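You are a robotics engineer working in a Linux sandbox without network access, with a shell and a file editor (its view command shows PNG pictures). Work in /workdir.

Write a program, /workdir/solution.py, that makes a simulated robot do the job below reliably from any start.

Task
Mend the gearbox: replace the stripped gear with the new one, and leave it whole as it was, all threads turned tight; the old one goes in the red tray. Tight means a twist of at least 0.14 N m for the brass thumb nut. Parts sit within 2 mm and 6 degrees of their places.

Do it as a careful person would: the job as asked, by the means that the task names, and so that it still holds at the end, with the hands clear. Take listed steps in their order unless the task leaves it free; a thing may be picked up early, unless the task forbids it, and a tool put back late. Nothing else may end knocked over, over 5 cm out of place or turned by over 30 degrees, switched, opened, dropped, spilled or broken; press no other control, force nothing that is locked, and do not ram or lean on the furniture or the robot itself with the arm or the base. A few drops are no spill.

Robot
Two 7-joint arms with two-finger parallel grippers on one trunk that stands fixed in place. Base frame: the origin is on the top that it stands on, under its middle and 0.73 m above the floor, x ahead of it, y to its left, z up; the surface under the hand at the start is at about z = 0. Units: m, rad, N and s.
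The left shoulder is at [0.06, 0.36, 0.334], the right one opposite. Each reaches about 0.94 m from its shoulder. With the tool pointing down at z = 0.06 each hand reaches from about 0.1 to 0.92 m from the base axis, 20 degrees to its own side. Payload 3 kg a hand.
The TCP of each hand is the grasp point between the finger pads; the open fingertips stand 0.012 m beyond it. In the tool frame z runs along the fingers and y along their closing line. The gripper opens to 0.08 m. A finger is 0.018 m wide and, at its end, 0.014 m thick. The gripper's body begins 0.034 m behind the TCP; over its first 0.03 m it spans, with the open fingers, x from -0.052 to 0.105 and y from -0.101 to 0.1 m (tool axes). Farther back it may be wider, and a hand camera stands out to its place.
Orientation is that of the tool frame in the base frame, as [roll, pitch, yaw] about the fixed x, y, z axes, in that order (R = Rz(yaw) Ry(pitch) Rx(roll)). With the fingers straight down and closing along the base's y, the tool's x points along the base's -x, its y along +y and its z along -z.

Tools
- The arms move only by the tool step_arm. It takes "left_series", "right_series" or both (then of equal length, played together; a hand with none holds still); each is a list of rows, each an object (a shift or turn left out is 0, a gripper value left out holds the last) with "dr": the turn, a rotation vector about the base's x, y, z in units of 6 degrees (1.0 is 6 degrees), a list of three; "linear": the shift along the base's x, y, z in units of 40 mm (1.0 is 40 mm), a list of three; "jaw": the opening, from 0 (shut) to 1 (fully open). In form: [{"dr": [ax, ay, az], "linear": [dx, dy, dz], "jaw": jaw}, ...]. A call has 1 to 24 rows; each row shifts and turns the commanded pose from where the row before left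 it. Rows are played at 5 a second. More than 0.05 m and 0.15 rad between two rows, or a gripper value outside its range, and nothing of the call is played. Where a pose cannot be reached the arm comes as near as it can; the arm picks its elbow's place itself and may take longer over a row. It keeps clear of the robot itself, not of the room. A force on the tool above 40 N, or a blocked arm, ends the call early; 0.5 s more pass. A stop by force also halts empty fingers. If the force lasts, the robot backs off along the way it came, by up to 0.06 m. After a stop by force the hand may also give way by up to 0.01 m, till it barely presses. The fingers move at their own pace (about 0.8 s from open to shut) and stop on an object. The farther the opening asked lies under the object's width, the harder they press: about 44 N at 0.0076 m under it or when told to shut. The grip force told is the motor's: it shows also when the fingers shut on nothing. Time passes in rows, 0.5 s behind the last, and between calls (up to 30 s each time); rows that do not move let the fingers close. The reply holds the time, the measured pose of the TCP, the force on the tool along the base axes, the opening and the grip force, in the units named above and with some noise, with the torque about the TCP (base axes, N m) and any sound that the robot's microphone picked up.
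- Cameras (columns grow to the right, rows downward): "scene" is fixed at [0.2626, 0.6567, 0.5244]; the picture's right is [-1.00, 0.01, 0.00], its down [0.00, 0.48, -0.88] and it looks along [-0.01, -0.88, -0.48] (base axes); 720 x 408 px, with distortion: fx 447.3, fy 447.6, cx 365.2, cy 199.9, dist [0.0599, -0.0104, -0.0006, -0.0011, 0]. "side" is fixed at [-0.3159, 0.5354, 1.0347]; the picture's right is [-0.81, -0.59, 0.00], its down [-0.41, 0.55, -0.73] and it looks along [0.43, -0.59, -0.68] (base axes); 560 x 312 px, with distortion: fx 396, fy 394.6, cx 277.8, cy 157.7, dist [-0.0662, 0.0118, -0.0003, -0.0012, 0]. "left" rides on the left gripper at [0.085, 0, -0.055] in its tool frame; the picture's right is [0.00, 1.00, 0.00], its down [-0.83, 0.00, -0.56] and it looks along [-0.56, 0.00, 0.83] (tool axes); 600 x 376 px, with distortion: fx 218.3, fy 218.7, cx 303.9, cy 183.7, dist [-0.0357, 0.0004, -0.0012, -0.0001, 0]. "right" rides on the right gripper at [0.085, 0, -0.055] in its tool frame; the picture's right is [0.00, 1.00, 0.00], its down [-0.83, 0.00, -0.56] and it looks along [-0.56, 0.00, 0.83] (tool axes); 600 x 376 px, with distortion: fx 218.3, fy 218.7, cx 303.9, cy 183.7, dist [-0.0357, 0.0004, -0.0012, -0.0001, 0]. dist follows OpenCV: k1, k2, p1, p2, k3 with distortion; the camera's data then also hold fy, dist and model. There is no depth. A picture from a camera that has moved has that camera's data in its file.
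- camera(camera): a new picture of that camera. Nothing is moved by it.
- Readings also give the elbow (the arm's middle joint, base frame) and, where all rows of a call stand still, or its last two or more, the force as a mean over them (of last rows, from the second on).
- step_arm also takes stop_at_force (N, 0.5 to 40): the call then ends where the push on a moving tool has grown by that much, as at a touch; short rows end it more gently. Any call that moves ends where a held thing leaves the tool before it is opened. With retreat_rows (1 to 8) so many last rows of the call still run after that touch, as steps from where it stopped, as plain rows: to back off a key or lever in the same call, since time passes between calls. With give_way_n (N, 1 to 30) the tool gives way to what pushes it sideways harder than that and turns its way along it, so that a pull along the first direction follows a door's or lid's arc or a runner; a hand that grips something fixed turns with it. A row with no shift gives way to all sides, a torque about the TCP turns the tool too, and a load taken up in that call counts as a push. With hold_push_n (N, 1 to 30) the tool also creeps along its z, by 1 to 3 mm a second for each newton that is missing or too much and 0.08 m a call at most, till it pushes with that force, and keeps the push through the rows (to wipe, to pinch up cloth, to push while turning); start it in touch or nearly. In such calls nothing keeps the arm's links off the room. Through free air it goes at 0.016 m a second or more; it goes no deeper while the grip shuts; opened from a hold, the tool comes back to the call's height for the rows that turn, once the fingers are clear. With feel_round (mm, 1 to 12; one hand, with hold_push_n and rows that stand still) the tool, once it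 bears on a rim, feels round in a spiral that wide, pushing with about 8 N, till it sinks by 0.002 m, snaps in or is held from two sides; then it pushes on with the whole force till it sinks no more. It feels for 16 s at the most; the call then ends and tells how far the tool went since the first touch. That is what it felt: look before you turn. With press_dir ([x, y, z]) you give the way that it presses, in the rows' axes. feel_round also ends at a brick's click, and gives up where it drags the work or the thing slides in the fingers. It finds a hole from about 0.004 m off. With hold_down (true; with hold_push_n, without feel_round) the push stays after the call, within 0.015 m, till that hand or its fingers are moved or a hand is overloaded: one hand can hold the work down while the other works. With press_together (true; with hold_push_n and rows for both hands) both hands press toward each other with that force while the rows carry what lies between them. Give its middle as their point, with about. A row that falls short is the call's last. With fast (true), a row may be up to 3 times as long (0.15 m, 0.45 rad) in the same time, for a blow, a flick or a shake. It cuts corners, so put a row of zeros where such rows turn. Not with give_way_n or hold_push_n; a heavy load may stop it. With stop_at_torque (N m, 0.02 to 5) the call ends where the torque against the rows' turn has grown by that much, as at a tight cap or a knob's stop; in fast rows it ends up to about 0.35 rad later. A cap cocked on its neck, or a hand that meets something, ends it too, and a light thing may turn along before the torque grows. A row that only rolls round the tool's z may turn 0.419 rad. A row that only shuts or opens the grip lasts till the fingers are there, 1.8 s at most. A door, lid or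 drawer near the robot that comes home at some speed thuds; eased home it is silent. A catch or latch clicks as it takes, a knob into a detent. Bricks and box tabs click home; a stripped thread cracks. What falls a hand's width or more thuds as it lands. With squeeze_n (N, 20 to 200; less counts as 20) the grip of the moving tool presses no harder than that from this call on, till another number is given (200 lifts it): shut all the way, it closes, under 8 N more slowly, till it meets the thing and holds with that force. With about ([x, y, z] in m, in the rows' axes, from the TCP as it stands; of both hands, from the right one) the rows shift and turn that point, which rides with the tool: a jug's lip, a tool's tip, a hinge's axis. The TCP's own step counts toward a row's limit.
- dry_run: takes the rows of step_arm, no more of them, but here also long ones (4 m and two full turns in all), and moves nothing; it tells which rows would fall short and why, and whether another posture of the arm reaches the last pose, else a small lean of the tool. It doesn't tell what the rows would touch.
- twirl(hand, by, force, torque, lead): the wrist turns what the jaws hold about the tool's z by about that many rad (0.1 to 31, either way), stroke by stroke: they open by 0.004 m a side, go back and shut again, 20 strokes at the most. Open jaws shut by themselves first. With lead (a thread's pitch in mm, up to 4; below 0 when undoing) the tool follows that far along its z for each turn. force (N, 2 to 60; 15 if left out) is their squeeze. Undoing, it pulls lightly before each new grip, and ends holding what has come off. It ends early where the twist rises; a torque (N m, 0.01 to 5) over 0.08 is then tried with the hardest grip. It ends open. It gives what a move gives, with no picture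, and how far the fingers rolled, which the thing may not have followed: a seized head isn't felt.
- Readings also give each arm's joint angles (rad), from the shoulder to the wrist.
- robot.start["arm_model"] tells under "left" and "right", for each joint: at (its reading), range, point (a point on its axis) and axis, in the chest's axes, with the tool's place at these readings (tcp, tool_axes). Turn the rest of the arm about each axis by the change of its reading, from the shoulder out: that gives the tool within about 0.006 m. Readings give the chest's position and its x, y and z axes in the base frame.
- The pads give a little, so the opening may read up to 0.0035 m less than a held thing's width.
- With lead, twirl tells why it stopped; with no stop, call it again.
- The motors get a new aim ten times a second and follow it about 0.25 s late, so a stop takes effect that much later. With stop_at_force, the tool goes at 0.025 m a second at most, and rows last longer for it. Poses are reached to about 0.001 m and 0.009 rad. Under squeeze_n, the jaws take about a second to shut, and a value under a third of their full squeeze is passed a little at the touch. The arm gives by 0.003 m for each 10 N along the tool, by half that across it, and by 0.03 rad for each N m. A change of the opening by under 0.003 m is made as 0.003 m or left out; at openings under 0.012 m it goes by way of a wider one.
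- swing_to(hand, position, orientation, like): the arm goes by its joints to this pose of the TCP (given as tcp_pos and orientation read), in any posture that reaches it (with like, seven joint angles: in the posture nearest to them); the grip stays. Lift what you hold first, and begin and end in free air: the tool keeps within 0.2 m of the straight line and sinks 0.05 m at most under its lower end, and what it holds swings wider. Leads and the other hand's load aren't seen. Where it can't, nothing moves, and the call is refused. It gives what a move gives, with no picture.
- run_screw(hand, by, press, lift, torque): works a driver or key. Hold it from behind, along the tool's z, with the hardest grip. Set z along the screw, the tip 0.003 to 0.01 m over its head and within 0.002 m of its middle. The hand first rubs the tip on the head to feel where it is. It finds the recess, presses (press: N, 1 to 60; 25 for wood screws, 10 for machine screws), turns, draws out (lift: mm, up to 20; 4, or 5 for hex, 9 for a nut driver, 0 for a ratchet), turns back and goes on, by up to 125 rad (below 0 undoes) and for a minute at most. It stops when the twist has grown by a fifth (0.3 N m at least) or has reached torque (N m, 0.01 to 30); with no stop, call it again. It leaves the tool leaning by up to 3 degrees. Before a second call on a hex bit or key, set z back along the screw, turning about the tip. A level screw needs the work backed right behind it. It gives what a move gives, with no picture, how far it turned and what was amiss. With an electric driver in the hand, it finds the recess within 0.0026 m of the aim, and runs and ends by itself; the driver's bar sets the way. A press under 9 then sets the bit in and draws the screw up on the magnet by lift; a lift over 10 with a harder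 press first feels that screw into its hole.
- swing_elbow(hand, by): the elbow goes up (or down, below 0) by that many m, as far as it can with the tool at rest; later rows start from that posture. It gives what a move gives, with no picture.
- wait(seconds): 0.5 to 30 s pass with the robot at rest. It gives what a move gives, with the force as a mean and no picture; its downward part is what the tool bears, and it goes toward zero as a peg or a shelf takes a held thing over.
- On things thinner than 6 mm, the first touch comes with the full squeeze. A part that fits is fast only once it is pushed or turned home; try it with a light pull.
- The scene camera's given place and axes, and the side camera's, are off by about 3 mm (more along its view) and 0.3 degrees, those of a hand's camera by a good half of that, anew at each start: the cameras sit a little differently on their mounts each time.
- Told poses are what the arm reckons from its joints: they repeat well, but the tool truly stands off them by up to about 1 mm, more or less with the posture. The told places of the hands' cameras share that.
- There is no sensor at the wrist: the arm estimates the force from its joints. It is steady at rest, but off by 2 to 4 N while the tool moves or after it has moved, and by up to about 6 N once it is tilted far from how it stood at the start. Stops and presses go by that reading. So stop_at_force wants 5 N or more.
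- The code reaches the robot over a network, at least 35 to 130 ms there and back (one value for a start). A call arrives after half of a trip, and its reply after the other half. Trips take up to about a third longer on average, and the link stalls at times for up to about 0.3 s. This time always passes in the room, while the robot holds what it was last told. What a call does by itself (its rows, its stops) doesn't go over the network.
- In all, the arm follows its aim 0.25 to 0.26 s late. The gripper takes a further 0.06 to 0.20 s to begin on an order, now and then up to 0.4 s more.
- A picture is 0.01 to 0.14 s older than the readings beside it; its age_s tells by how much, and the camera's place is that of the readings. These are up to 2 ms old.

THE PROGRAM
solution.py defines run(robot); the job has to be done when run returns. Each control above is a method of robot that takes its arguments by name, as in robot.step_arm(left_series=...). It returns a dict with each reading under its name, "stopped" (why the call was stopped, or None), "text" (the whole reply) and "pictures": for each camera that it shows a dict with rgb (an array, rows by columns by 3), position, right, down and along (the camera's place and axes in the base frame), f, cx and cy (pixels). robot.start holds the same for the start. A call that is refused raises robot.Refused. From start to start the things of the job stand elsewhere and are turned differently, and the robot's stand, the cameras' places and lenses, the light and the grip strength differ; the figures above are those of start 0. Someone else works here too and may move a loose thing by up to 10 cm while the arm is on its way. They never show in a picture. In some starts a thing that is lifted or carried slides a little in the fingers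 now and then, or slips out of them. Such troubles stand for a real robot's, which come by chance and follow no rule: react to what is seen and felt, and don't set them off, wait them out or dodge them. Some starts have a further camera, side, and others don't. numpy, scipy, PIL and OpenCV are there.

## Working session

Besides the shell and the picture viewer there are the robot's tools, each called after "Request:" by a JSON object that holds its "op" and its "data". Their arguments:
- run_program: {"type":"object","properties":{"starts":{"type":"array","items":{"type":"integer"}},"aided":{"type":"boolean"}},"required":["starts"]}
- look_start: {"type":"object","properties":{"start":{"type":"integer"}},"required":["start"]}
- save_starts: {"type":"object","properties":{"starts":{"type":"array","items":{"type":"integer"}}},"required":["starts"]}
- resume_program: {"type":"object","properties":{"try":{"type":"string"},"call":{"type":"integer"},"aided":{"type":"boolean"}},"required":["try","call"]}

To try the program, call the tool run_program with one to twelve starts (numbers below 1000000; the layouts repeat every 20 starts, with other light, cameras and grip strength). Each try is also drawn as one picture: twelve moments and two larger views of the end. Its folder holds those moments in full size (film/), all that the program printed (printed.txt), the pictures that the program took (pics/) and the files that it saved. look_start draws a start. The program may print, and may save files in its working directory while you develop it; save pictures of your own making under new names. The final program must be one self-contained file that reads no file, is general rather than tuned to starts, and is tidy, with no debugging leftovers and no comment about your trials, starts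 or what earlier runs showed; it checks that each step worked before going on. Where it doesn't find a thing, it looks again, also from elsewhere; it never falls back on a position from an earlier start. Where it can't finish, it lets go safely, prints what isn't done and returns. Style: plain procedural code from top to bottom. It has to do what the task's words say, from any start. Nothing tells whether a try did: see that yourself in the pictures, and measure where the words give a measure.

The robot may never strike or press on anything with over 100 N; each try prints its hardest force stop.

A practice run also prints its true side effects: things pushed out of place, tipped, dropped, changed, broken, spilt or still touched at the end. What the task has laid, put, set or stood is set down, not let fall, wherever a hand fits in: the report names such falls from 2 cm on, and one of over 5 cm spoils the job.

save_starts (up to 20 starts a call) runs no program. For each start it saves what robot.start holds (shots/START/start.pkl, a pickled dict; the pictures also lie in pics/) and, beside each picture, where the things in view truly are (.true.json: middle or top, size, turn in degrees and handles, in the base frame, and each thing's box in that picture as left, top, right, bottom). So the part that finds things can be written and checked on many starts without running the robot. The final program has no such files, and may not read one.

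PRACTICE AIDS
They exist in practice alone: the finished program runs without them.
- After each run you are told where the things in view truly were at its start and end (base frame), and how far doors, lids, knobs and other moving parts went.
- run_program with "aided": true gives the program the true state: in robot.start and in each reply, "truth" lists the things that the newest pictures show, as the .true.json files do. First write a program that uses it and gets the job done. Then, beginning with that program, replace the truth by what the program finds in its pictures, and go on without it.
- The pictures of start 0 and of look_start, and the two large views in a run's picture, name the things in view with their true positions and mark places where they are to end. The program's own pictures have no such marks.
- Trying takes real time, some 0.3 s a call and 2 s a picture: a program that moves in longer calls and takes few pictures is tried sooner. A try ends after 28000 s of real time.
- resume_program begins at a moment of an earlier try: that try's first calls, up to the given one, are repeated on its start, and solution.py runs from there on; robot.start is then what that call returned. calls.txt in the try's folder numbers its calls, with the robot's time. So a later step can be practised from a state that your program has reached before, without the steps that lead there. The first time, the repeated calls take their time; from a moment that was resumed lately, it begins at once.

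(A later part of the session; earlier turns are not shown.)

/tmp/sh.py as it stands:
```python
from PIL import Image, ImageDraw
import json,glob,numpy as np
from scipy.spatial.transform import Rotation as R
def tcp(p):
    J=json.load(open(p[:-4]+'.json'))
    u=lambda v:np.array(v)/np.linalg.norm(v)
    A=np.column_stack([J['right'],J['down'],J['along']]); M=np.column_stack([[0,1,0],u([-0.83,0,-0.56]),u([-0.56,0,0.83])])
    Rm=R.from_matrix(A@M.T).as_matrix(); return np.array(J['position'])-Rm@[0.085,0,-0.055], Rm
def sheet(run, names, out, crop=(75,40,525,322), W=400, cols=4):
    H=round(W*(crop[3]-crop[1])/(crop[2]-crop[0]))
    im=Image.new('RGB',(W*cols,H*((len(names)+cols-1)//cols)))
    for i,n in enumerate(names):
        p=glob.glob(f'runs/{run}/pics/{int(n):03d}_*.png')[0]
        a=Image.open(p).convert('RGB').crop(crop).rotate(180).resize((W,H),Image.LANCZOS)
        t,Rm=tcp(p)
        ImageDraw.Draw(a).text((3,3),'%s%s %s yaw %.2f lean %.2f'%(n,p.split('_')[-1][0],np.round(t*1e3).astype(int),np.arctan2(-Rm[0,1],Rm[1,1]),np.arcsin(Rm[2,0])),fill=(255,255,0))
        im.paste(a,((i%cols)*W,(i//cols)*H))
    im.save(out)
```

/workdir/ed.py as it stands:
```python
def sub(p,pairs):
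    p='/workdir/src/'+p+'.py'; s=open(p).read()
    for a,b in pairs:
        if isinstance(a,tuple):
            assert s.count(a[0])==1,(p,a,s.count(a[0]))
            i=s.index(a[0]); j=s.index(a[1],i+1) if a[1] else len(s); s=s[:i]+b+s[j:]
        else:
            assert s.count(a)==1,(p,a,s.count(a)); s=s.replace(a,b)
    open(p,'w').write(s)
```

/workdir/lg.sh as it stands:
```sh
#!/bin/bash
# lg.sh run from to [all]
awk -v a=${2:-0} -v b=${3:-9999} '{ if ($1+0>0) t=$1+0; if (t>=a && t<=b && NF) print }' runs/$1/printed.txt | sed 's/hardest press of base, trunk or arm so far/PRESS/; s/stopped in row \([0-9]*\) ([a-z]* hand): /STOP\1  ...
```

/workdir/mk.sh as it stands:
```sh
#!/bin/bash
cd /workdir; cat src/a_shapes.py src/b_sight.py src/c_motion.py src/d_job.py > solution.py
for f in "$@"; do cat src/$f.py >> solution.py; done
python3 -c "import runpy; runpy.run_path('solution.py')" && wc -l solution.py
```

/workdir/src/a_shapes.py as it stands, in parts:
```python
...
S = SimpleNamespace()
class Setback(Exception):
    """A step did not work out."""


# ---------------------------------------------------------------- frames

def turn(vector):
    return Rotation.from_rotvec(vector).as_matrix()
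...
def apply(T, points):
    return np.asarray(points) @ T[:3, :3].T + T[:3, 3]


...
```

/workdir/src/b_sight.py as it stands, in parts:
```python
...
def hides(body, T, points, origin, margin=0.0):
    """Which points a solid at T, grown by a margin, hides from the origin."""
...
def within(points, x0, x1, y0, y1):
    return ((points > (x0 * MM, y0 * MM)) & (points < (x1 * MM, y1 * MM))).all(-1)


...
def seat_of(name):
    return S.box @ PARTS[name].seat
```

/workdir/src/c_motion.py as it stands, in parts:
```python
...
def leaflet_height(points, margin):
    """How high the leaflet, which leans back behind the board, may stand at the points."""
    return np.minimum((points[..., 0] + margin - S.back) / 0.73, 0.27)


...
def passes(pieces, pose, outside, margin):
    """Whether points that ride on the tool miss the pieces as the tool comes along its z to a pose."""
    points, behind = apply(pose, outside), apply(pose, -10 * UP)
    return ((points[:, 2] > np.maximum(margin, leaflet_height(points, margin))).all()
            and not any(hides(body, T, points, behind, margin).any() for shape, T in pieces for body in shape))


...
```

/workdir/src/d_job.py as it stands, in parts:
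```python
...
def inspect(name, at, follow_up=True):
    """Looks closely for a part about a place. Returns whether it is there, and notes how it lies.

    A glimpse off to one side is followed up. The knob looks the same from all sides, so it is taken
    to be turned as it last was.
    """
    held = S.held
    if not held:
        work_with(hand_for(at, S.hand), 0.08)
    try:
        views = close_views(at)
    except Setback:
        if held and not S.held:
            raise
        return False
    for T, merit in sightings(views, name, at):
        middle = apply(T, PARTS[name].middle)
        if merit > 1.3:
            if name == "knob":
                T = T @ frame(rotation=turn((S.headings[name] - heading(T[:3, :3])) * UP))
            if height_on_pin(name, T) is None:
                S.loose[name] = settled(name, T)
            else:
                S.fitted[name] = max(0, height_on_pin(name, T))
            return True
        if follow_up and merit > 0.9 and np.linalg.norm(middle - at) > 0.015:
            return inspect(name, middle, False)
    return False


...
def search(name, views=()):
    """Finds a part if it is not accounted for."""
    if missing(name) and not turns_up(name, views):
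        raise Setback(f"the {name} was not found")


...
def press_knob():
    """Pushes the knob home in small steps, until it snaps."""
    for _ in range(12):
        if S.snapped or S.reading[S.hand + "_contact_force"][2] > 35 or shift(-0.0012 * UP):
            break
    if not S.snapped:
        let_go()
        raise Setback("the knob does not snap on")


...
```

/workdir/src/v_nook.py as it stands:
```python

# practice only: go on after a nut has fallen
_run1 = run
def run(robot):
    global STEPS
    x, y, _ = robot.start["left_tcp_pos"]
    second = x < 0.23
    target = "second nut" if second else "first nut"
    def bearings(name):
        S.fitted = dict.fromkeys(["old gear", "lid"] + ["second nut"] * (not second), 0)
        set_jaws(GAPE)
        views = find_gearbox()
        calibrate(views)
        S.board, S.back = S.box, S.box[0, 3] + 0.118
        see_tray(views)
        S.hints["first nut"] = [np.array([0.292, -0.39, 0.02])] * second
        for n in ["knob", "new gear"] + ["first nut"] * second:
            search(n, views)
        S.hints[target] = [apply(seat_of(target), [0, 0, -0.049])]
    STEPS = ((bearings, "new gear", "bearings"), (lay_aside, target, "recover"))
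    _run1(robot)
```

```bash
cd /workdir; for f in runs/0[4-6]*/printed.txt; do n=$(grep -ac "was not found" $f); [ $n -gt 0 ] && echo -n "$(echo $f | cut -d/ -f2):$n "; done; echo; cat > /tmp/e6.py <<'E'
exec(open('/workdir/ed.py').read())
sub('a_shapes',[('''    """A step did not work out."""
''','''    """A step did not work out."""


class NotFound(Setback):
    """A search of the whole table came to nothing."""
''')])
sub('d_job',[
('''        raise Setback(f"the {name} was not found")''','''        raise NotFound(f"the {name} was not found")'''),
('''    A glimpse off to one side is followed up. The knob looks the same from all sides, so it is taken
    to be turned as it last was.
''','''    A glimpse past the gearbox is followed up. The knob looks the same from all sides, so it is taken
    to be turned as it last was.
'''),
('''        if follow_up and merit > 0.9 and np.linalg.norm(middle - at) > 0.015:
''','''        if follow_up and merit > 0.9 and within(middle[:2] - S.box[:2, 3], -60, 80, -70, 140):
'''),
('''    for _ in range(12):
        try:
            step(*arguments)
            return True
        except (Setback, S.robot.Refused) as reason:
            print(f"Setback: {reason}.")
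''','''    patience = 12
    while patience > 0:
        try:
            step(*arguments)
            return True
        except (Setback, S.robot.Refused) as reason:
            print(f"Setback: {reason}.")
            patience -= 4 if isinstance(reason, NotFound) else 1
'''),
])
sub('c_motion',[('''    return ((points[:, 2] > np.maximum(margin, leaflet_height(points, margin))).all()
            and not any(hides(body, T, points, behind, margin).any() for shape, T in pieces for body in shape))
''','''    if (points[:, 2] < np.maximum(margin, leaflet_height(points, margin))).any():
        return False
    return not any(hides(body, T, points, behind, margin).any() for shape, T in pieces for body in shape)
''')])
E
python3 /tmp/e6.py; cat > src/t_guard.py <<'E'

# practice only: wall-clock guard
import time as _clock
_began = _clock.time()
_play0 = play
class _Late(BaseException): pass
def play(rows, **k):
    if _clock.time() - _began > 540: raise _Late()
    return _play0(rows, **k)
_run2 = run
def run(robot):
    try: _run2(robot)
    except _Late: print("OUT OF TIME")
E
python3 - <<'E'
s=open('/workdir/src/v_nook.py').read()
s=s.replace('''        S.hints[target] = [apply(seat_of(target), [0, 0, -0.049])]
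''','''        S.hints[target] = [apply(seat_of(target), [0, 0, -0.049])]
        print("NUTS", [(t["centre"], t.get("tilt")) for t in _D.truth if "nut" in t["name"]])
''').replace('for n in ["knob", "new gear"]','for n in ["knob"]')
open('/workdir/src/v_nook.py','w').write(s)
E
./mk.sh v_nook z_debug t_guard; awk 'length>110' src/[abcd]_*.py
```

```text
045_start318:8 047_start50:3 047_start52:3 047_start60:3 047_start63:3 048_start402:7 050_start63:2 066_start720:11 069_start720:12 
1958 solution.py
```

Request:
{"op": "resume_program", "data": {"try": "062_start612", "call": 146, "aided": true}}

```text
start 612: the program ran to its end; ended at 479 s after 96 calls; force stops 0; side effects: none; picture: runs/070_start612/film.png
truly, at the start (base frame, m): gear middle [0.26, -0.207, 0.025], turned -97.0 degrees; gearbox lid middle [0.263, 0.036, 0.076], turned -90.0 degrees; brass thumb nut middle [0.309, 0.059, 0.076], turned -90.0 degrees; brass thumb nut middle [0.217, 0.007, 0.076], turned -90.0 degrees; swing knob middle [0.253, 0.047, 0.104], turned -90.0 degrees; scrap top [0.263, 0.302, 0.013], turned -90.0 degrees; blue shorts middle [0.502, 0.433, 0.033], its own corners (two of the hem, then the upper outer ends) [[0.554, 0.424, 0.001], [0.549, 0.541, 0.001], [0.441, 0.555, 0.003], [0.414, 0.406, 0.003]], the middle of its top edge [0.486, 0.511, 0.001], 18% lying open; gearbox leaflet middle [0.509, 0.014, 0.133], turned -95.0 degrees; red tray middle [0.263, 0.302, 0.02], turned -90.0 degrees; motor on its stand middle [0.26, 0.101, 0.061], turned -90.0 degrees; yellow t-shirt middle [0.479, -0.353, 0.035], its own corners (two of the hem, then the upper outer ends) [[0.56, -0.358, 0.002], [0.484, -0.376, 0.001], [0.463, -0.255, 0.001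], [0.54, -0.426, 0.003]], the middle of its top edge [0.387, -0.3, 0.002], 17% lying open
truly, at the end (base frame, m): gear middle [0.26, -0.207, 0.025], turned -97.0 degrees; gearbox lid middle [0.263, 0.036, 0.077], turned -90.0 degrees; brass thumb nut middle [0.291, -0.222, 0.016], turned 141.0 degrees; brass thumb nut middle [0.217, 0.007, 0.076], turned -90.0 degrees; swing knob middle [0.338, -0.088, 0.022], turned -38.0 degrees; scrap top [0.263, 0.302, 0.013], turned -90.0 degrees
w 80.1  gear[260, -207, 25] y-97.0 t0 nut[291, -222, 16] y141.0 t0
 468.1 .... blobs (#17 #18) first nut [292.7, -223.7, 8.9] -> ([288.0, -220.0, 24.0]) 
 468.1 ....   recognise first nut [288.0, -220.0, 24.0] -> (<290.1 -222.3 9.0 y-0.160 t0.031> 1.64)
 468.1 ... inspect -> True cpu 2.4
 468.1 .. turns_up -> True cpu 2.4
The gearbox is mended, and the old gear is in the red tray.
 468.1  ===== empty_hand
 472.0  ===== w
 472.0  rest
 476.5 . swing True [1.71, 0.419, -0.569, 1.876, 0.281, 0.93, 1.429] -> [0.695, -0.461, 0.016, 2.545, 0.009, 1.058, 0.709]
 478.6 . swing True [0.695, -0.461, 0.016, 2.545, 0.009, 1.058, 0.709] -> [-0.075, -0.333, 0.058, 1.838, 0.021, 1.637, -0.021]
```

```bash
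cd /workdir; r=$(ls runs | tail -1); echo $r; W=180 ./lg.sh $r 340 9999 | grep -av "fit \|in_reach\|blobs\|swing\|recognise" | head -70
```

```text
070_start612
 349.3 .. look 7 <337.2 -87.8 85.5 y-1.006 t0.003v> w 79.6 knob[338, -88, 22] y-38.0 t0
 354.8 .. look 8 <336.5 -88.1 85.3 y0.595 t0.005v> w 79.6 knob[338, -88, 22] y-38.0 t0
 354.8 . inspect -> True cpu 1.2
 354.8 turns_up -> True cpu 6.5
NUTS [([0.305, 0.069, 0.024], 0), ([0.217, 0.007, 0.076], 0)]
 354.8 ===== lay_aside first nut
 354.8 turns_up first nut ()
 354.8 . inspect first nut [308.0, 59.1, 20.2]
 365.2 .. look 9 <307.3 58.5 125.8 y-1.264 t0.003v> w 79.6 lid[263, 36, 77] y-90.0 t0
 369.3 .. look 10 <307.9 58.5 125.0 y2.617 t0.003v> w 79.6 lid[263, 36, 77] y-90.0 t0
 369.3 . inspect -> True cpu 5.3
 369.3 turns_up -> True cpu 5.3
 369.3 pick first nut left
 376.0 . choose_grasp first nut -> None 
 376.0 . rest
 385.7 . calibrate
 393.0 .. look 11 <250.6 47.7 148.9 y-2.167 t0.003v> w 80.1 lid[263, 36, 77] y-90.0 t0
 394.5 .. look 12 <252.3 47.4 149.7 y2.610 t0.003v> w 80.1 lid[263, 36, 77] y-90.0 t0
 396.1 .. look 13 <251.9 47.3 149.4 y1.110 t0.002v> w 80.1 lid[263, 36, 77] y-90.0 t0
 397.7 .. look 14 <252.1 47.2 150.1 y-0.386 t0.007v> w 80.1 lid[263, 36, 77] y-90.0 t0
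 399.4 . choose_grasp first nut -> None 
 399.4 . rest
 405.4 . choose_tight_grasp first nut -> <314.2 69.4 32.6 y0.000 t0.600v> cpu 6.3
 405.4 . fish_out first nut <314.2 69.4 32.6 y0.000 t0.600v>
 419.1 .. look 15 <353.5 69.5 90.3 y-0.000 t0.599v> w 27.7 
 427.3 set_down
 427.3 . choose_spot -> <284.7 -219.0 26.2 y2.640 t0.599v> cpu 1.3
 439.2 . look 16 <283.3 -219.7 97.5 y2.643 t0.595v> w 20.5 held first nut <291.1 -223.6 80.4 y2.634 t0.006> nut[291, -224, 88] y141.0 t14
 439.2 . held_squarely #16 -> False 
 439.2 . still_there knob #16 -> True 
 439.2 . stand <284.7 -219.0 25.8 y2.640 t0.599v>
 439.2 .. lower <284.7 -219.0 25.8 y2.640 t0.599v>
 444.9 ... play 17 <284.2 -219.2 26.5 y2.643 t0.595v> lag 0.0 F [0.2, 1.0, 0.5] M 0.18 w 20.5 36.4 STOP14 force
 444.9 .. lower -> True 
 448.1 .. turns_up first nut ()
 448.1 ... inspect first nut [292.7, -223.7, 8.9]
 462.5 .... look 17 <293.1 -222.7 84.3 y-1.178 t0.004v> w 80.1 gear[260, -207, 25] y-97.0 t0 nut[291, -222, 16] y141.0 t0
 468.1 .... look 18 <292.9 -223.1 85.3 y0.421 t0.005v> w 80.1 gear[260, -207, 25] y-97.0 t0 nut[291, -222, 16] y141.0 t0
 468.1 ... inspect -> True cpu 2.4
 468.1 .. turns_up -> True cpu 2.4
The gearbox is mended, and the old gear is in the red tray.
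 468.1 ===== empty_hand
 472.0 ===== w
 472.0 rest
```

```bash
cd /workdir; ./mk.sh; awk 'length>110' solution.py; grep -n -i "debug\|practice\|truth\|pickle\|open(" solution.py; python3 -m pyflakes solution.py 2>/dev/null; cp solution.py bak/solution_071.py; rm -rf bak/src_071; cp -r src bak/src_071; diff <(cat bak/solution_066.py) solution.py | grep -c '^[<>]'
```

```text
1837 solution.py
229
```

Request:
{"op": "run_program", "data": {"starts": [800,801,802,803,804,805,806,807,808,809]}}

```text
start 800: the program ran to its end; ended at 766 s after 515 calls; force stops 0; side effects: none; picture: runs/071_start800/film.png
truly, at the start (base frame, m): gear middle [0.239, -0.315, 0.025], turned 171.0 degrees; gearbox lid middle [0.263, -0.114, 0.076], turned -90.0 degrees; brass thumb nut middle [0.309, -0.091, 0.076], turned -90.0 degrees; brass thumb nut middle [0.217, -0.143, 0.076], turned -90.0 degrees; swing knob middle [0.253, -0.103, 0.104], turned -90.0 degrees; scrap top [0.263, 0.152, 0.013], turned -90.0 degrees; gearbox leaflet middle [0.476, -0.083, 0.133], turned -90.0 degrees; yellow t-shirt middle [0.479, -0.503, 0.035], its own corners (two of the hem, then the upper outer ends) [[0.56, -0.508, 0.002], [0.484, -0.526, 0.001], [0.463, -0.405, 0.001], [0.54, -0.576, 0.003]], the middle of its top edge [0.387, -0.45, 0.002], 17% lying open; motor on its stand middle [0.26, -0.049, 0.061], turned -90.0 degrees; repair board middle [0.263, -0.108, 0.005], turned -90.0 degrees; red tray middle [0.263, 0.152, 0.02], turned -90.0 degrees; blue shorts middle [0.502, 0.283, 0.033], its own corners (two of the hem, then the upper outer ends) [[0.554, 0.274, 0.001], [0.549, 0.391, 0.001], [0.441, 0.405, 0.003], [0.414, 0.256, 0.003]], the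 middle of its top edge [0.486, 0.361, 0.001], 18% lying open
truly, at the end (base frame, m): gear middle [0.255, -0.103, 0.067], turned -120.0 degrees; gearbox lid middle [0.265, -0.114, 0.076], turned -91.0 degrees; brass thumb nut middle [0.31, -0.09, 0.076], turned -109.0 degrees; brass thumb nut middle [0.219, -0.143, 0.076], turned 155.0 degrees; swing knob middle [0.254, -0.103, 0.104], turned -90.0 degrees; stripped gear middle [0.263, 0.17, 0.029], turned -119.0 degrees; scrap top [0.264, 0.152, 0.013], turned -90.0 degrees
The gearbox is mended, and the old gear is in the red tray.

start 801: the program ran to its end; ended at 840 s after 537 calls; force stops 0; side effects: none; picture: runs/071_start801/film.png
truly, at the start (base frame, m): gear middle [0.152, -0.224, 0.016], turned 31.0 degrees; gearbox lid middle [0.263, -0.064, 0.076], turned -90.0 degrees; brass thumb nut middle [0.309, -0.041, 0.076], turned -90.0 degrees; brass thumb nut middle [0.217, -0.093, 0.076], turned -90.0 degrees; swing knob middle [0.253, -0.053, 0.104], turned -90.0 degrees; scrap top [0.263, 0.202, 0.013], turned -90.0 degrees; gearbox leaflet middle [0.501, -0.07, 0.133], turned -97.0 degrees; blue shorts middle [0.502, 0.333, 0.033], its own corners (two of the hem, then the upper outer ends) [[0.554, 0.324, 0.001], [0.549, 0.441, 0.001], [0.441, 0.455, 0.003], [0.414, 0.306, 0.003]], the middle of its top edge [0.486, 0.411, 0.001], 18% lying open; motor on its stand middle [0.26, 0.001, 0.061], turned -90.0 degrees; yellow t-shirt middle [0.479, -0.453, 0.035], its own corners (two of the hem, then the upper outer ends) [[0.56, -0.458, 0.002], [0.484, -0.476, 0.001], [0.463, -0.355, 0.001], [0.54, -0.526, 0.003]], the middle of its top edge [0.387, -0.4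, 0.002], 17% lying open; red tray middle [0.263, 0.202, 0.02], turned -90.0 degrees; repair board middle [0.263, -0.058, 0.005], turned -90.0 degrees
truly, at the end (base frame, m): gear middle [0.251, -0.055, 0.067], turned 67.0 degrees; gearbox lid middle [0.26, -0.066, 0.076], turned -91.0 degrees; brass thumb nut middle [0.307, -0.043, 0.076], turned -100.0 degrees; brass thumb nut middle [0.215, -0.095, 0.076], turned 157.0 degrees; swing knob middle [0.251, -0.055, 0.104], turned -91.0 degrees; stripped gear middle [0.261, 0.201, 0.029], turned 36.0 degrees; scrap top [0.262, 0.201, 0.013], turned -90.0 degrees
The gearbox is mended, and the old gear is in the red tray.

start 802: the program ran to its end; ended at 769 s after 510 calls; force stops 0; side effects: none; picture: runs/071_start802/film.png
truly, at the start (base frame, m): gear middle [0.225, -0.21, 0.025], turned 159.0 degrees; gearbox lid middle [0.263, -0.114, 0.076], turned -90.0 degrees; brass thumb nut middle [0.309, -0.091, 0.076], turned -90.0 degrees; brass thumb nut middle [0.217, -0.143, 0.076], turned -90.0 degrees; swing knob middle [0.253, -0.103, 0.104], turned -90.0 degrees; scrap top [0.263, 0.152, 0.013], turned -90.0 degrees; yellow t-shirt middle [0.479, -0.503, 0.035], its own corners (two of the hem, then the upper outer ends) [[0.56, -0.507, 0.002], [0.484, -0.526, 0.001], [0.463, -0.405, 0.001], [0.54, -0.576, 0.003]], the middle of its top edge [0.388, -0.45, 0.002], 17% lying open; gearbox leaflet middle [0.521, -0.081, 0.133], turned -89.0 degrees; motor on its stand middle [0.26, -0.049, 0.061], turned -90.0 degrees; blue shorts middle [0.502, 0.283, 0.033], its own corners (two of the hem, then the upper outer ends) [[0.554, 0.274, 0.001], [0.549, 0.391, 0.001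], [0.441, 0.406, 0.003], [0.414, 0.256, 0.003]], the middle of its top edge [0.485, 0.361, 0.001], 18% lying open; red tray middle [0.263, 0.152, 0.02], turned -90.0 degrees
truly, at the end (base frame, m): gearbox lid middle [0.262, -0.113, 0.076], turned -91.0 degrees; brass thumb nut middle [0.308, -0.09, 0.076], turned 54.0 degrees; brass thumb nut middle [0.216, -0.142, 0.076], turned 162.0 degrees; swing knob middle [0.252, -0.102, 0.104], turned -91.0 degrees; stripped gear middle [0.264, 0.169, 0.029], turned -114.0 degrees; scrap top [0.263, 0.153, 0.013], turned -90.0 degrees
The gearbox is mended, and the old gear is in the red tray.

start 803: the program ran to its end; ended at 783 s after 526 calls; force stops 0; side effects: none; picture: runs/071_start803/film.png
truly, at the start (base frame, m): gear middle [0.261, -0.196, 0.025], turned 121.0 degrees; gearbox lid middle [0.263, -0.064, 0.076], turned -90.0 degrees; brass thumb nut middle [0.309, -0.041, 0.076], turned -90.0 degrees; brass thumb nut middle [0.217, -0.093, 0.076], turned -90.0 degrees; swing knob middle [0.253, -0.053, 0.104], turned -90.0 degrees; scrap top [0.263, 0.202, 0.013], turned -90.0 degrees; yellow t-shirt middle [0.479, -0.453, 0.035], its own corners (two of the hem, then the upper outer ends) [[0.56, -0.457, 0.002], [0.484, -0.476, 0.001], [0.463, -0.355, 0.001], [0.54, -0.526, 0.003]], the middle of its top edge [0.388, -0.4, 0.002], 17% lying open; gearbox leaflet middle [0.518, -0.013, 0.133], turned -88.0 degrees; blue shorts middle [0.502, 0.333, 0.033], its own corners (two of the hem, then the upper outer ends) [[0.554, 0.324, 0.001], [0.549, 0.441, 0.001], [0.441, 0.456, 0.003], [0.414, 0.306, 0.003]], the middle of its top edge [0.485, 0.411, 0.001], 18%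 lying open
truly, at the end (base frame, m): gear middle [0.252, -0.053, 0.067], turned 176.0 degrees; gearbox lid middle [0.262, -0.064, 0.076], turned -91.0 degrees; brass thumb nut middle [0.308, -0.041, 0.076], turned -97.0 degrees; brass thumb nut middle [0.216, -0.093, 0.076], turned 78.0 degrees; swing knob middle [0.252, -0.053, 0.104], turned -91.0 degrees; stripped gear middle [0.261, 0.198, 0.029], turned 32.0 degrees; scrap top [0.263, 0.202, 0.013], turned -90.0 degrees
Setback: the lid is not where it was seen.
The gearbox is mended, and the old gear is in the red tray.

start 804: the program ran to its end; ended at 763 s after 515 calls; force stops 0; side effects: none; picture: runs/071_start804/film.png
truly, at the start (base frame, m): gear middle [0.198, -0.236, 0.025], turned 136.0 degrees; gearbox lid middle [0.263, -0.064, 0.076], turned -90.0 degrees; brass thumb nut middle [0.309, -0.041, 0.076], turned -90.0 degrees; brass thumb nut middle [0.217, -0.093, 0.076], turned -90.0 degrees; swing knob middle [0.253, -0.053, 0.104], turned -90.0 degrees; scrap top [0.263, 0.202, 0.013], turned -90.0 degrees; gearbox leaflet middle [0.509, -0.065, 0.133], turned -92.0 degrees; yellow t-shirt middle [0.479, -0.453, 0.035], its own corners (two of the hem, then the upper outer ends) [[0.56, -0.457, 0.002], [0.484, -0.476, 0.001], [0.463, -0.355, 0.001], [0.54, -0.526, 0.003]], the middle of its top edge [0.388, -0.4, 0.002], 17% lying open; blue shorts middle [0.502, 0.333, 0.033], its own corners (two of the hem, then the upper outer ends) [[0.554, 0.324, 0.001], [0.549, 0.441, 0.001], [0.441, 0.456, 0.003], [0.414, 0.306, 0.003]], the middle of its top edge [0.485, 0.411, 0.001], 18% lying open; repair board middle [0.263, -0.058, 0.005], turned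 -90.0 degrees
truly, at the end (base frame, m): gear middle [0.252, -0.053, 0.067], turned -163.0 degrees; gearbox lid middle [0.262, -0.065, 0.076], turned -90.0 degrees; brass thumb nut middle [0.308, -0.042, 0.076], turned -100.0 degrees; brass thumb nut middle [0.216, -0.093, 0.076], turned 155.0 degrees; swing knob middle [0.252, -0.053, 0.104], turned -91.0 degrees; stripped gear middle [0.261, 0.196, 0.029], turned 37.0 degrees; scrap top [0.263, 0.202, 0.013], turned -90.0 degrees
The gearbox is mended, and the old gear is in the red tray.

start 805: the program ran to its end; ended at 803 s after 511 calls; force stops 0; side effects: none; picture: runs/071_start805/film.png
truly, at the start (base frame, m): gear middle [0.247, -0.29, 0.025], turned -7.0 degrees; gearbox lid middle [0.263, -0.064, 0.076], turned -90.0 degrees; brass thumb nut middle [0.309, -0.041, 0.076], turned -90.0 degrees; brass thumb nut middle [0.217, -0.093, 0.076], turned -90.0 degrees; swing knob middle [0.253, -0.053, 0.104], turned -90.0 degrees; scrap top [0.263, 0.202, 0.013], turned -90.0 degrees; blue shorts middle [0.502, 0.333, 0.033], its own corners (two of the hem, then the upper outer ends) [[0.554, 0.324, 0.001], [0.549, 0.441, 0.001], [0.441, 0.456, 0.003], [0.414, 0.306, 0.003]], the middle of its top edge [0.485, 0.411, 0.001], 18% lying open; yellow t-shirt middle [0.479, -0.453, 0.035], its own corners (two of the hem, then the upper outer ends) [[0.56, -0.457, 0.002], [0.484, -0.476, 0.001], [0.463, -0.355, 0.001], [0.54, -0.526, 0.003]], the middle of its top edge [0.388, -0.4, 0.002], 17% lying open; gearbox leaflet middle [0.479, -0.12, 0.133], turned -89.0 degrees; motor on its stand middle [0.26, 0.001, 0.061], turned -90.0 degrees; red tray middle [0.263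, 0.202, 0.02], turned -90.0 degrees
truly, at the end (base frame, m): gear middle [0.252, -0.054, 0.067], turned 52.0 degrees; gearbox lid middle [0.262, -0.066, 0.076], turned -91.0 degrees; brass thumb nut middle [0.308, -0.043, 0.076], turned -107.0 degrees; brass thumb nut middle [0.216, -0.094, 0.076], turned 69.0 degrees; swing knob middle [0.252, -0.054, 0.104], turned -91.0 degrees; stripped gear middle [0.264, 0.2, 0.029], turned 39.0 degrees; scrap top [0.263, 0.201, 0.013], turned -90.0 degrees
The gearbox is mended, and the old gear is in the red tray.

start 806: the program ran to its end; ended at 793 s after 501 calls; force stops 0; side effects: none; picture: runs/071_start806/film.png
truly, at the start (base frame, m): gear middle [0.298, -0.208, 0.025], turned -139.0 degrees; gearbox lid middle [0.263, 0.036, 0.076], turned -90.0 degrees; brass thumb nut middle [0.309, 0.059, 0.076], turned -90.0 degrees; brass thumb nut middle [0.217, 0.007, 0.076], turned -90.0 degrees; swing knob middle [0.253, 0.047, 0.104], turned -90.0 degrees; scrap top [0.263, 0.302, 0.013], turned -90.0 degrees; blue shorts middle [0.502, 0.433, 0.033], its own corners (two of the hem, then the upper outer ends) [[0.554, 0.424, 0.001], [0.549, 0.541, 0.001], [0.441, 0.556, 0.003], [0.414, 0.406, 0.003]], the middle of its top edge [0.485, 0.511, 0.001], 18% lying open; red tray middle [0.263, 0.302, 0.02], turned -90.0 degrees; gearbox leaflet middle [0.517, 0.083, 0.133], turned -93.0 degrees; motor on its stand middle [0.26, 0.101, 0.061], turned -90.0 degrees; yellow t-shirt middle [0.479, -0.353, 0.035], its own corners (two of the hem, then the upper outer ends) [[0.56, -0.357, 0.002], [0.484, -0.376, 0.001], [0.463, -0.255, 0.001], [0.54, -0.426, 0.003]], the middle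 of its top edge [0.388, -0.3, 0.002], 17% lying open
truly, at the end (base frame, m): gear middle [0.251, 0.046, 0.067], turned -77.0 degrees; gearbox lid middle [0.26, 0.035, 0.076], turned -91.0 degrees; brass thumb nut middle [0.307, 0.057, 0.076], turned 142.0 degrees; brass thumb nut middle [0.214, 0.006, 0.076], turned 159.0 degrees; swing knob middle [0.251, 0.046, 0.104], turned -90.0 degrees; stripped gear middle [0.263, 0.308, 0.029], turned 23.0 degrees; scrap top [0.263, 0.301, 0.013], turned -90.0 degrees
The gearbox is mended, and the old gear is in the red tray.

start 807: the program ran to its end; ended at 802 s after 505 calls; force stops 0; side effects: none; picture: runs/071_start807/film.png
truly, at the start (base frame, m): gear middle [0.323, -0.2, 0.025], turned 137.0 degrees; gearbox lid middle [0.263, -0.064, 0.076], turned -90.0 degrees; brass thumb nut middle [0.309, -0.041, 0.076], turned -90.0 degrees; brass thumb nut middle [0.217, -0.093, 0.076], turned -90.0 degrees; swing knob middle [0.253, -0.053, 0.104], turned -90.0 degrees; scrap top [0.263, 0.202, 0.013], turned -90.0 degrees; yellow t-shirt middle [0.479, -0.453, 0.035], its own corners (two of the hem, then the upper outer ends) [[0.56, -0.457, 0.002], [0.484, -0.476, 0.001], [0.463, -0.355, 0.001], [0.54, -0.526, 0.003]], the middle of its top edge [0.388, -0.4, 0.002], 17% lying open; gearbox leaflet middle [0.484, -0.09, 0.133], turned -89.0 degrees; blue shorts middle [0.502, 0.333, 0.033], its own corners (two of the hem, then the upper outer ends) [[0.554, 0.324, 0.001], [0.549, 0.441, 0.001], [0.441, 0.456, 0.003], [0.414, 0.306, 0.003]], the middle of its top edge [0.485, 0.411, 0.001], 18% lying open; motor on its stand middle [0.26, 0.001, 0.061], turned -90.0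 degrees; red tray middle [0.263, 0.202, 0.02], turned -90.0 degrees; repair board middle [0.263, -0.058, 0.005], turned -90.0 degrees
truly, at the end (base frame, m): gear middle [0.252, -0.054, 0.067], turned 97.0 degrees; gearbox lid middle [0.262, -0.065, 0.076], turned -91.0 degrees; brass thumb nut middle [0.308, -0.042, 0.076], turned 169.0 degrees; brass thumb nut middle [0.216, -0.094, 0.076], turned 158.0 degrees; swing knob middle [0.252, -0.054, 0.104], turned -91.0 degrees; scrap top [0.263, 0.201, 0.013], turned -90.0 degrees
The gearbox is mended, and the old gear is in the red tray.

start 808: the program ran to its end; ended at 786 s after 505 calls; force stops 0; side effects: none; picture: runs/071_start808/film.png
truly, at the start (base frame, m): gear middle [0.311, -0.269, 0.025], turned -21.0 degrees; gearbox lid middle [0.263, -0.064, 0.076], turned -90.0 degrees; brass thumb nut middle [0.309, -0.041, 0.076], turned -90.0 degrees; brass thumb nut middle [0.217, -0.093, 0.076], turned -90.0 degrees; swing knob middle [0.253, -0.053, 0.104], turned -90.0 degrees; scrap top [0.263, 0.202, 0.013], turned -90.0 degrees; gearbox leaflet middle [0.502, -0.026, 0.133], turned -93.0 degrees; yellow t-shirt middle [0.479, -0.453, 0.035], its own corners (two of the hem, then the upper outer ends) [[0.56, -0.458, 0.002], [0.484, -0.476, 0.001], [0.463, -0.355, 0.001], [0.54, -0.526, 0.003]], the middle of its top edge [0.387, -0.4, 0.002], 17% lying open; blue shorts middle [0.502, 0.333, 0.033], its own corners (two of the hem, then the upper outer ends) [[0.554, 0.324, 0.001], [0.549, 0.441, 0.001], [0.441, 0.455, 0.003], [0.414, 0.306, 0.003]], the middle of its top edge [0.486, 0.411, 0.001], 18% lying open; repair board middle [0.263, -0.058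, 0.005], turned -90.0 degrees
truly, at the end (base frame, m): gear middle [0.254, -0.054, 0.067], turned -39.0 degrees; gearbox lid middle [0.264, -0.065, 0.076], turned -90.0 degrees; brass thumb nut middle [0.309, -0.042, 0.076], turned 163.0 degrees; brass thumb nut middle [0.217, -0.094, 0.076], turned 159.0 degrees; swing knob middle [0.253, -0.054, 0.104], turned -92.0 degrees; stripped gear middle [0.264, 0.197, 0.029], turned 38.0 degrees; scrap top [0.264, 0.201, 0.013], turned -90.0 degrees
The gearbox is mended, and the old gear is in the red tray.

start 809: the program ran to its end; ended at 850 s after 561 calls; force stops 0; side effects: none; picture: runs/071_start809/film.png
truly, at the start (base frame, m): gear middle [0.227, -0.273, 0.025], turned 123.0 degrees; gearbox lid middle [0.263, -0.064, 0.076], turned -90.0 degrees; brass thumb nut middle [0.309, -0.041, 0.076], turned -90.0 degrees; brass thumb nut middle [0.217, -0.093, 0.076], turned -90.0 degrees; swing knob middle [0.253, -0.053, 0.104], turned -90.0 degrees; scrap top [0.263, 0.202, 0.013], turned -90.0 degrees; gearbox leaflet middle [0.503, -0.049, 0.133], turned -96.0 degrees; yellow t-shirt middle [0.479, -0.453, 0.035], its own corners (two of the hem, then the upper outer ends) [[0.56, -0.458, 0.002], [0.484, -0.476, 0.001], [0.463, -0.355, 0.001], [0.54, -0.526, 0.003]], the middle of its top edge [0.387, -0.4, 0.002], 17% lying open; blue shorts middle [0.502, 0.333, 0.033], its own corners (two of the hem, then the upper outer ends) [[0.554, 0.324, 0.001], [0.549, 0.441, 0.001], [0.441, 0.455, 0.003], [0.414, 0.306, 0.003]], the middle of its top edge [0.486, 0.411, 0.001], 18% lying open; motor on its stand middle [0.26, 0.001, 0.061], turned -90.0 degrees
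truly, at the end (base frame, m): gear middle [0.254, -0.053, 0.067], turned -170.0 degrees; gearbox lid middle [0.264, -0.064, 0.076], turned -90.0 degrees; brass thumb nut middle [0.31, -0.041, 0.076], turned 125.0 degrees; brass thumb nut middle [0.218, -0.092, 0.076], turned 161.0 degrees; swing knob middle [0.254, -0.053, 0.104], turned -90.0 degrees; stripped gear middle [0.266, 0.197, 0.029], turned 37.0 degrees; scrap top [0.264, 0.202, 0.013], turned -90.0 degrees
Setback: the second nut slipped out of the fingers.
Setback: the lid slid in the fingers.
Setback: the second nut slipped out of the fingers.
The gearbox is mended, and the old gear is in the red tray.
```

```bash
cd /workdir; python3 - <<'E'
exec(open('/tmp/sh.py').read())
for run in ('071_start802','071_start807'):
    P=sorted(glob.glob(f'runs/{run}/pics/*.png'),key=lambda p:int(p.split('/')[-1].split('_')[0]))
    print(run,[(p.split('/')[-1][:-4],np.round(tcp(p)[0]*1e3).astype(int).tolist()) for p in P[4:] if 'left' in p or 'right' in p][20:40])
E
```

```text
071_start802 [('219_right', [254, -102, 149]), ('222_right', [254, -102, 149]), ('224_right', [255, -102, 150]), ('226_right', [254, -102, 149]), ('233_right', [257, -102, 130]), ('239_right', [255, -102, 139]), ('246_right', [265, 167, 163]), ('253_right', [265, 167, 78]), ('261_left', [225, -209, 100]), ('266_left', [224, -210, 40]), ('269_left', [225, -210, 60]), ('275_left', [253, -102, 144]), ('308_left', [253, -102, 116]), ('312_left', [278, -267, 89]), ('316_left', [277, -268, 28]), ('319_left', [277, -267, 49]), ('322_left', [252, -103, 113]), ('353_left', [253, -103, 120]), ('357_left', [294, -371, 83]), ('362_left', [294, -371, 23])]
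071_start807 [('212_right', [253, -55, 147]), ('214_right', [253, -54, 148]), ('216_right', [252, -54, 147]), ('218_right', [252, -54, 148]), ('225_right', [252, -52, 130]), ('231_right', [252, -51, 138]), ('235_right', [262, 197, 162]), ('242_right', [262, 197, 77]), ('251_left', [323, -203, 99]), ('254_left', [322, -202, 39]), ('257_left', [322, -202, 59]), ('263_left', [252, -52, 143]), ('297_left', [252, -55, 116]), ('302_left', [262, -250, 88]), ('307_left', [262, -250, 28]), ('310_left', [262, -250, 48]), ('313_left', [251, -54, 113]), ('345_left', [252, -55, 117]), ('350_left', [292, -341, 82]), ('353_left', [292, -341, 22])]
```

```bash
cd /workdir; python3 - <<'E'
exec(open('/tmp/sh.py').read())
last=lambda run:max(int(p.split('/')[-1].split('_')[0]) for p in glob.glob(f'runs/{run}/pics/*_left.png'))
sheet('071_start802',[253,308,322,last('071_start802')],'/tmp/s1.png')
sheet('071_start807',[242,297,313,last('071_start807')],'/tmp/s2.png')
a,b=Image.open('/tmp/s1.png'),Image.open('/tmp/s2.png')
im=Image.new('RGB',(1600,a.height*2)); im.paste(a,(0,0)); im.paste(b,(0,a.height)); im.save('/tmp/a.png')
E
```

```text
(no output)
```

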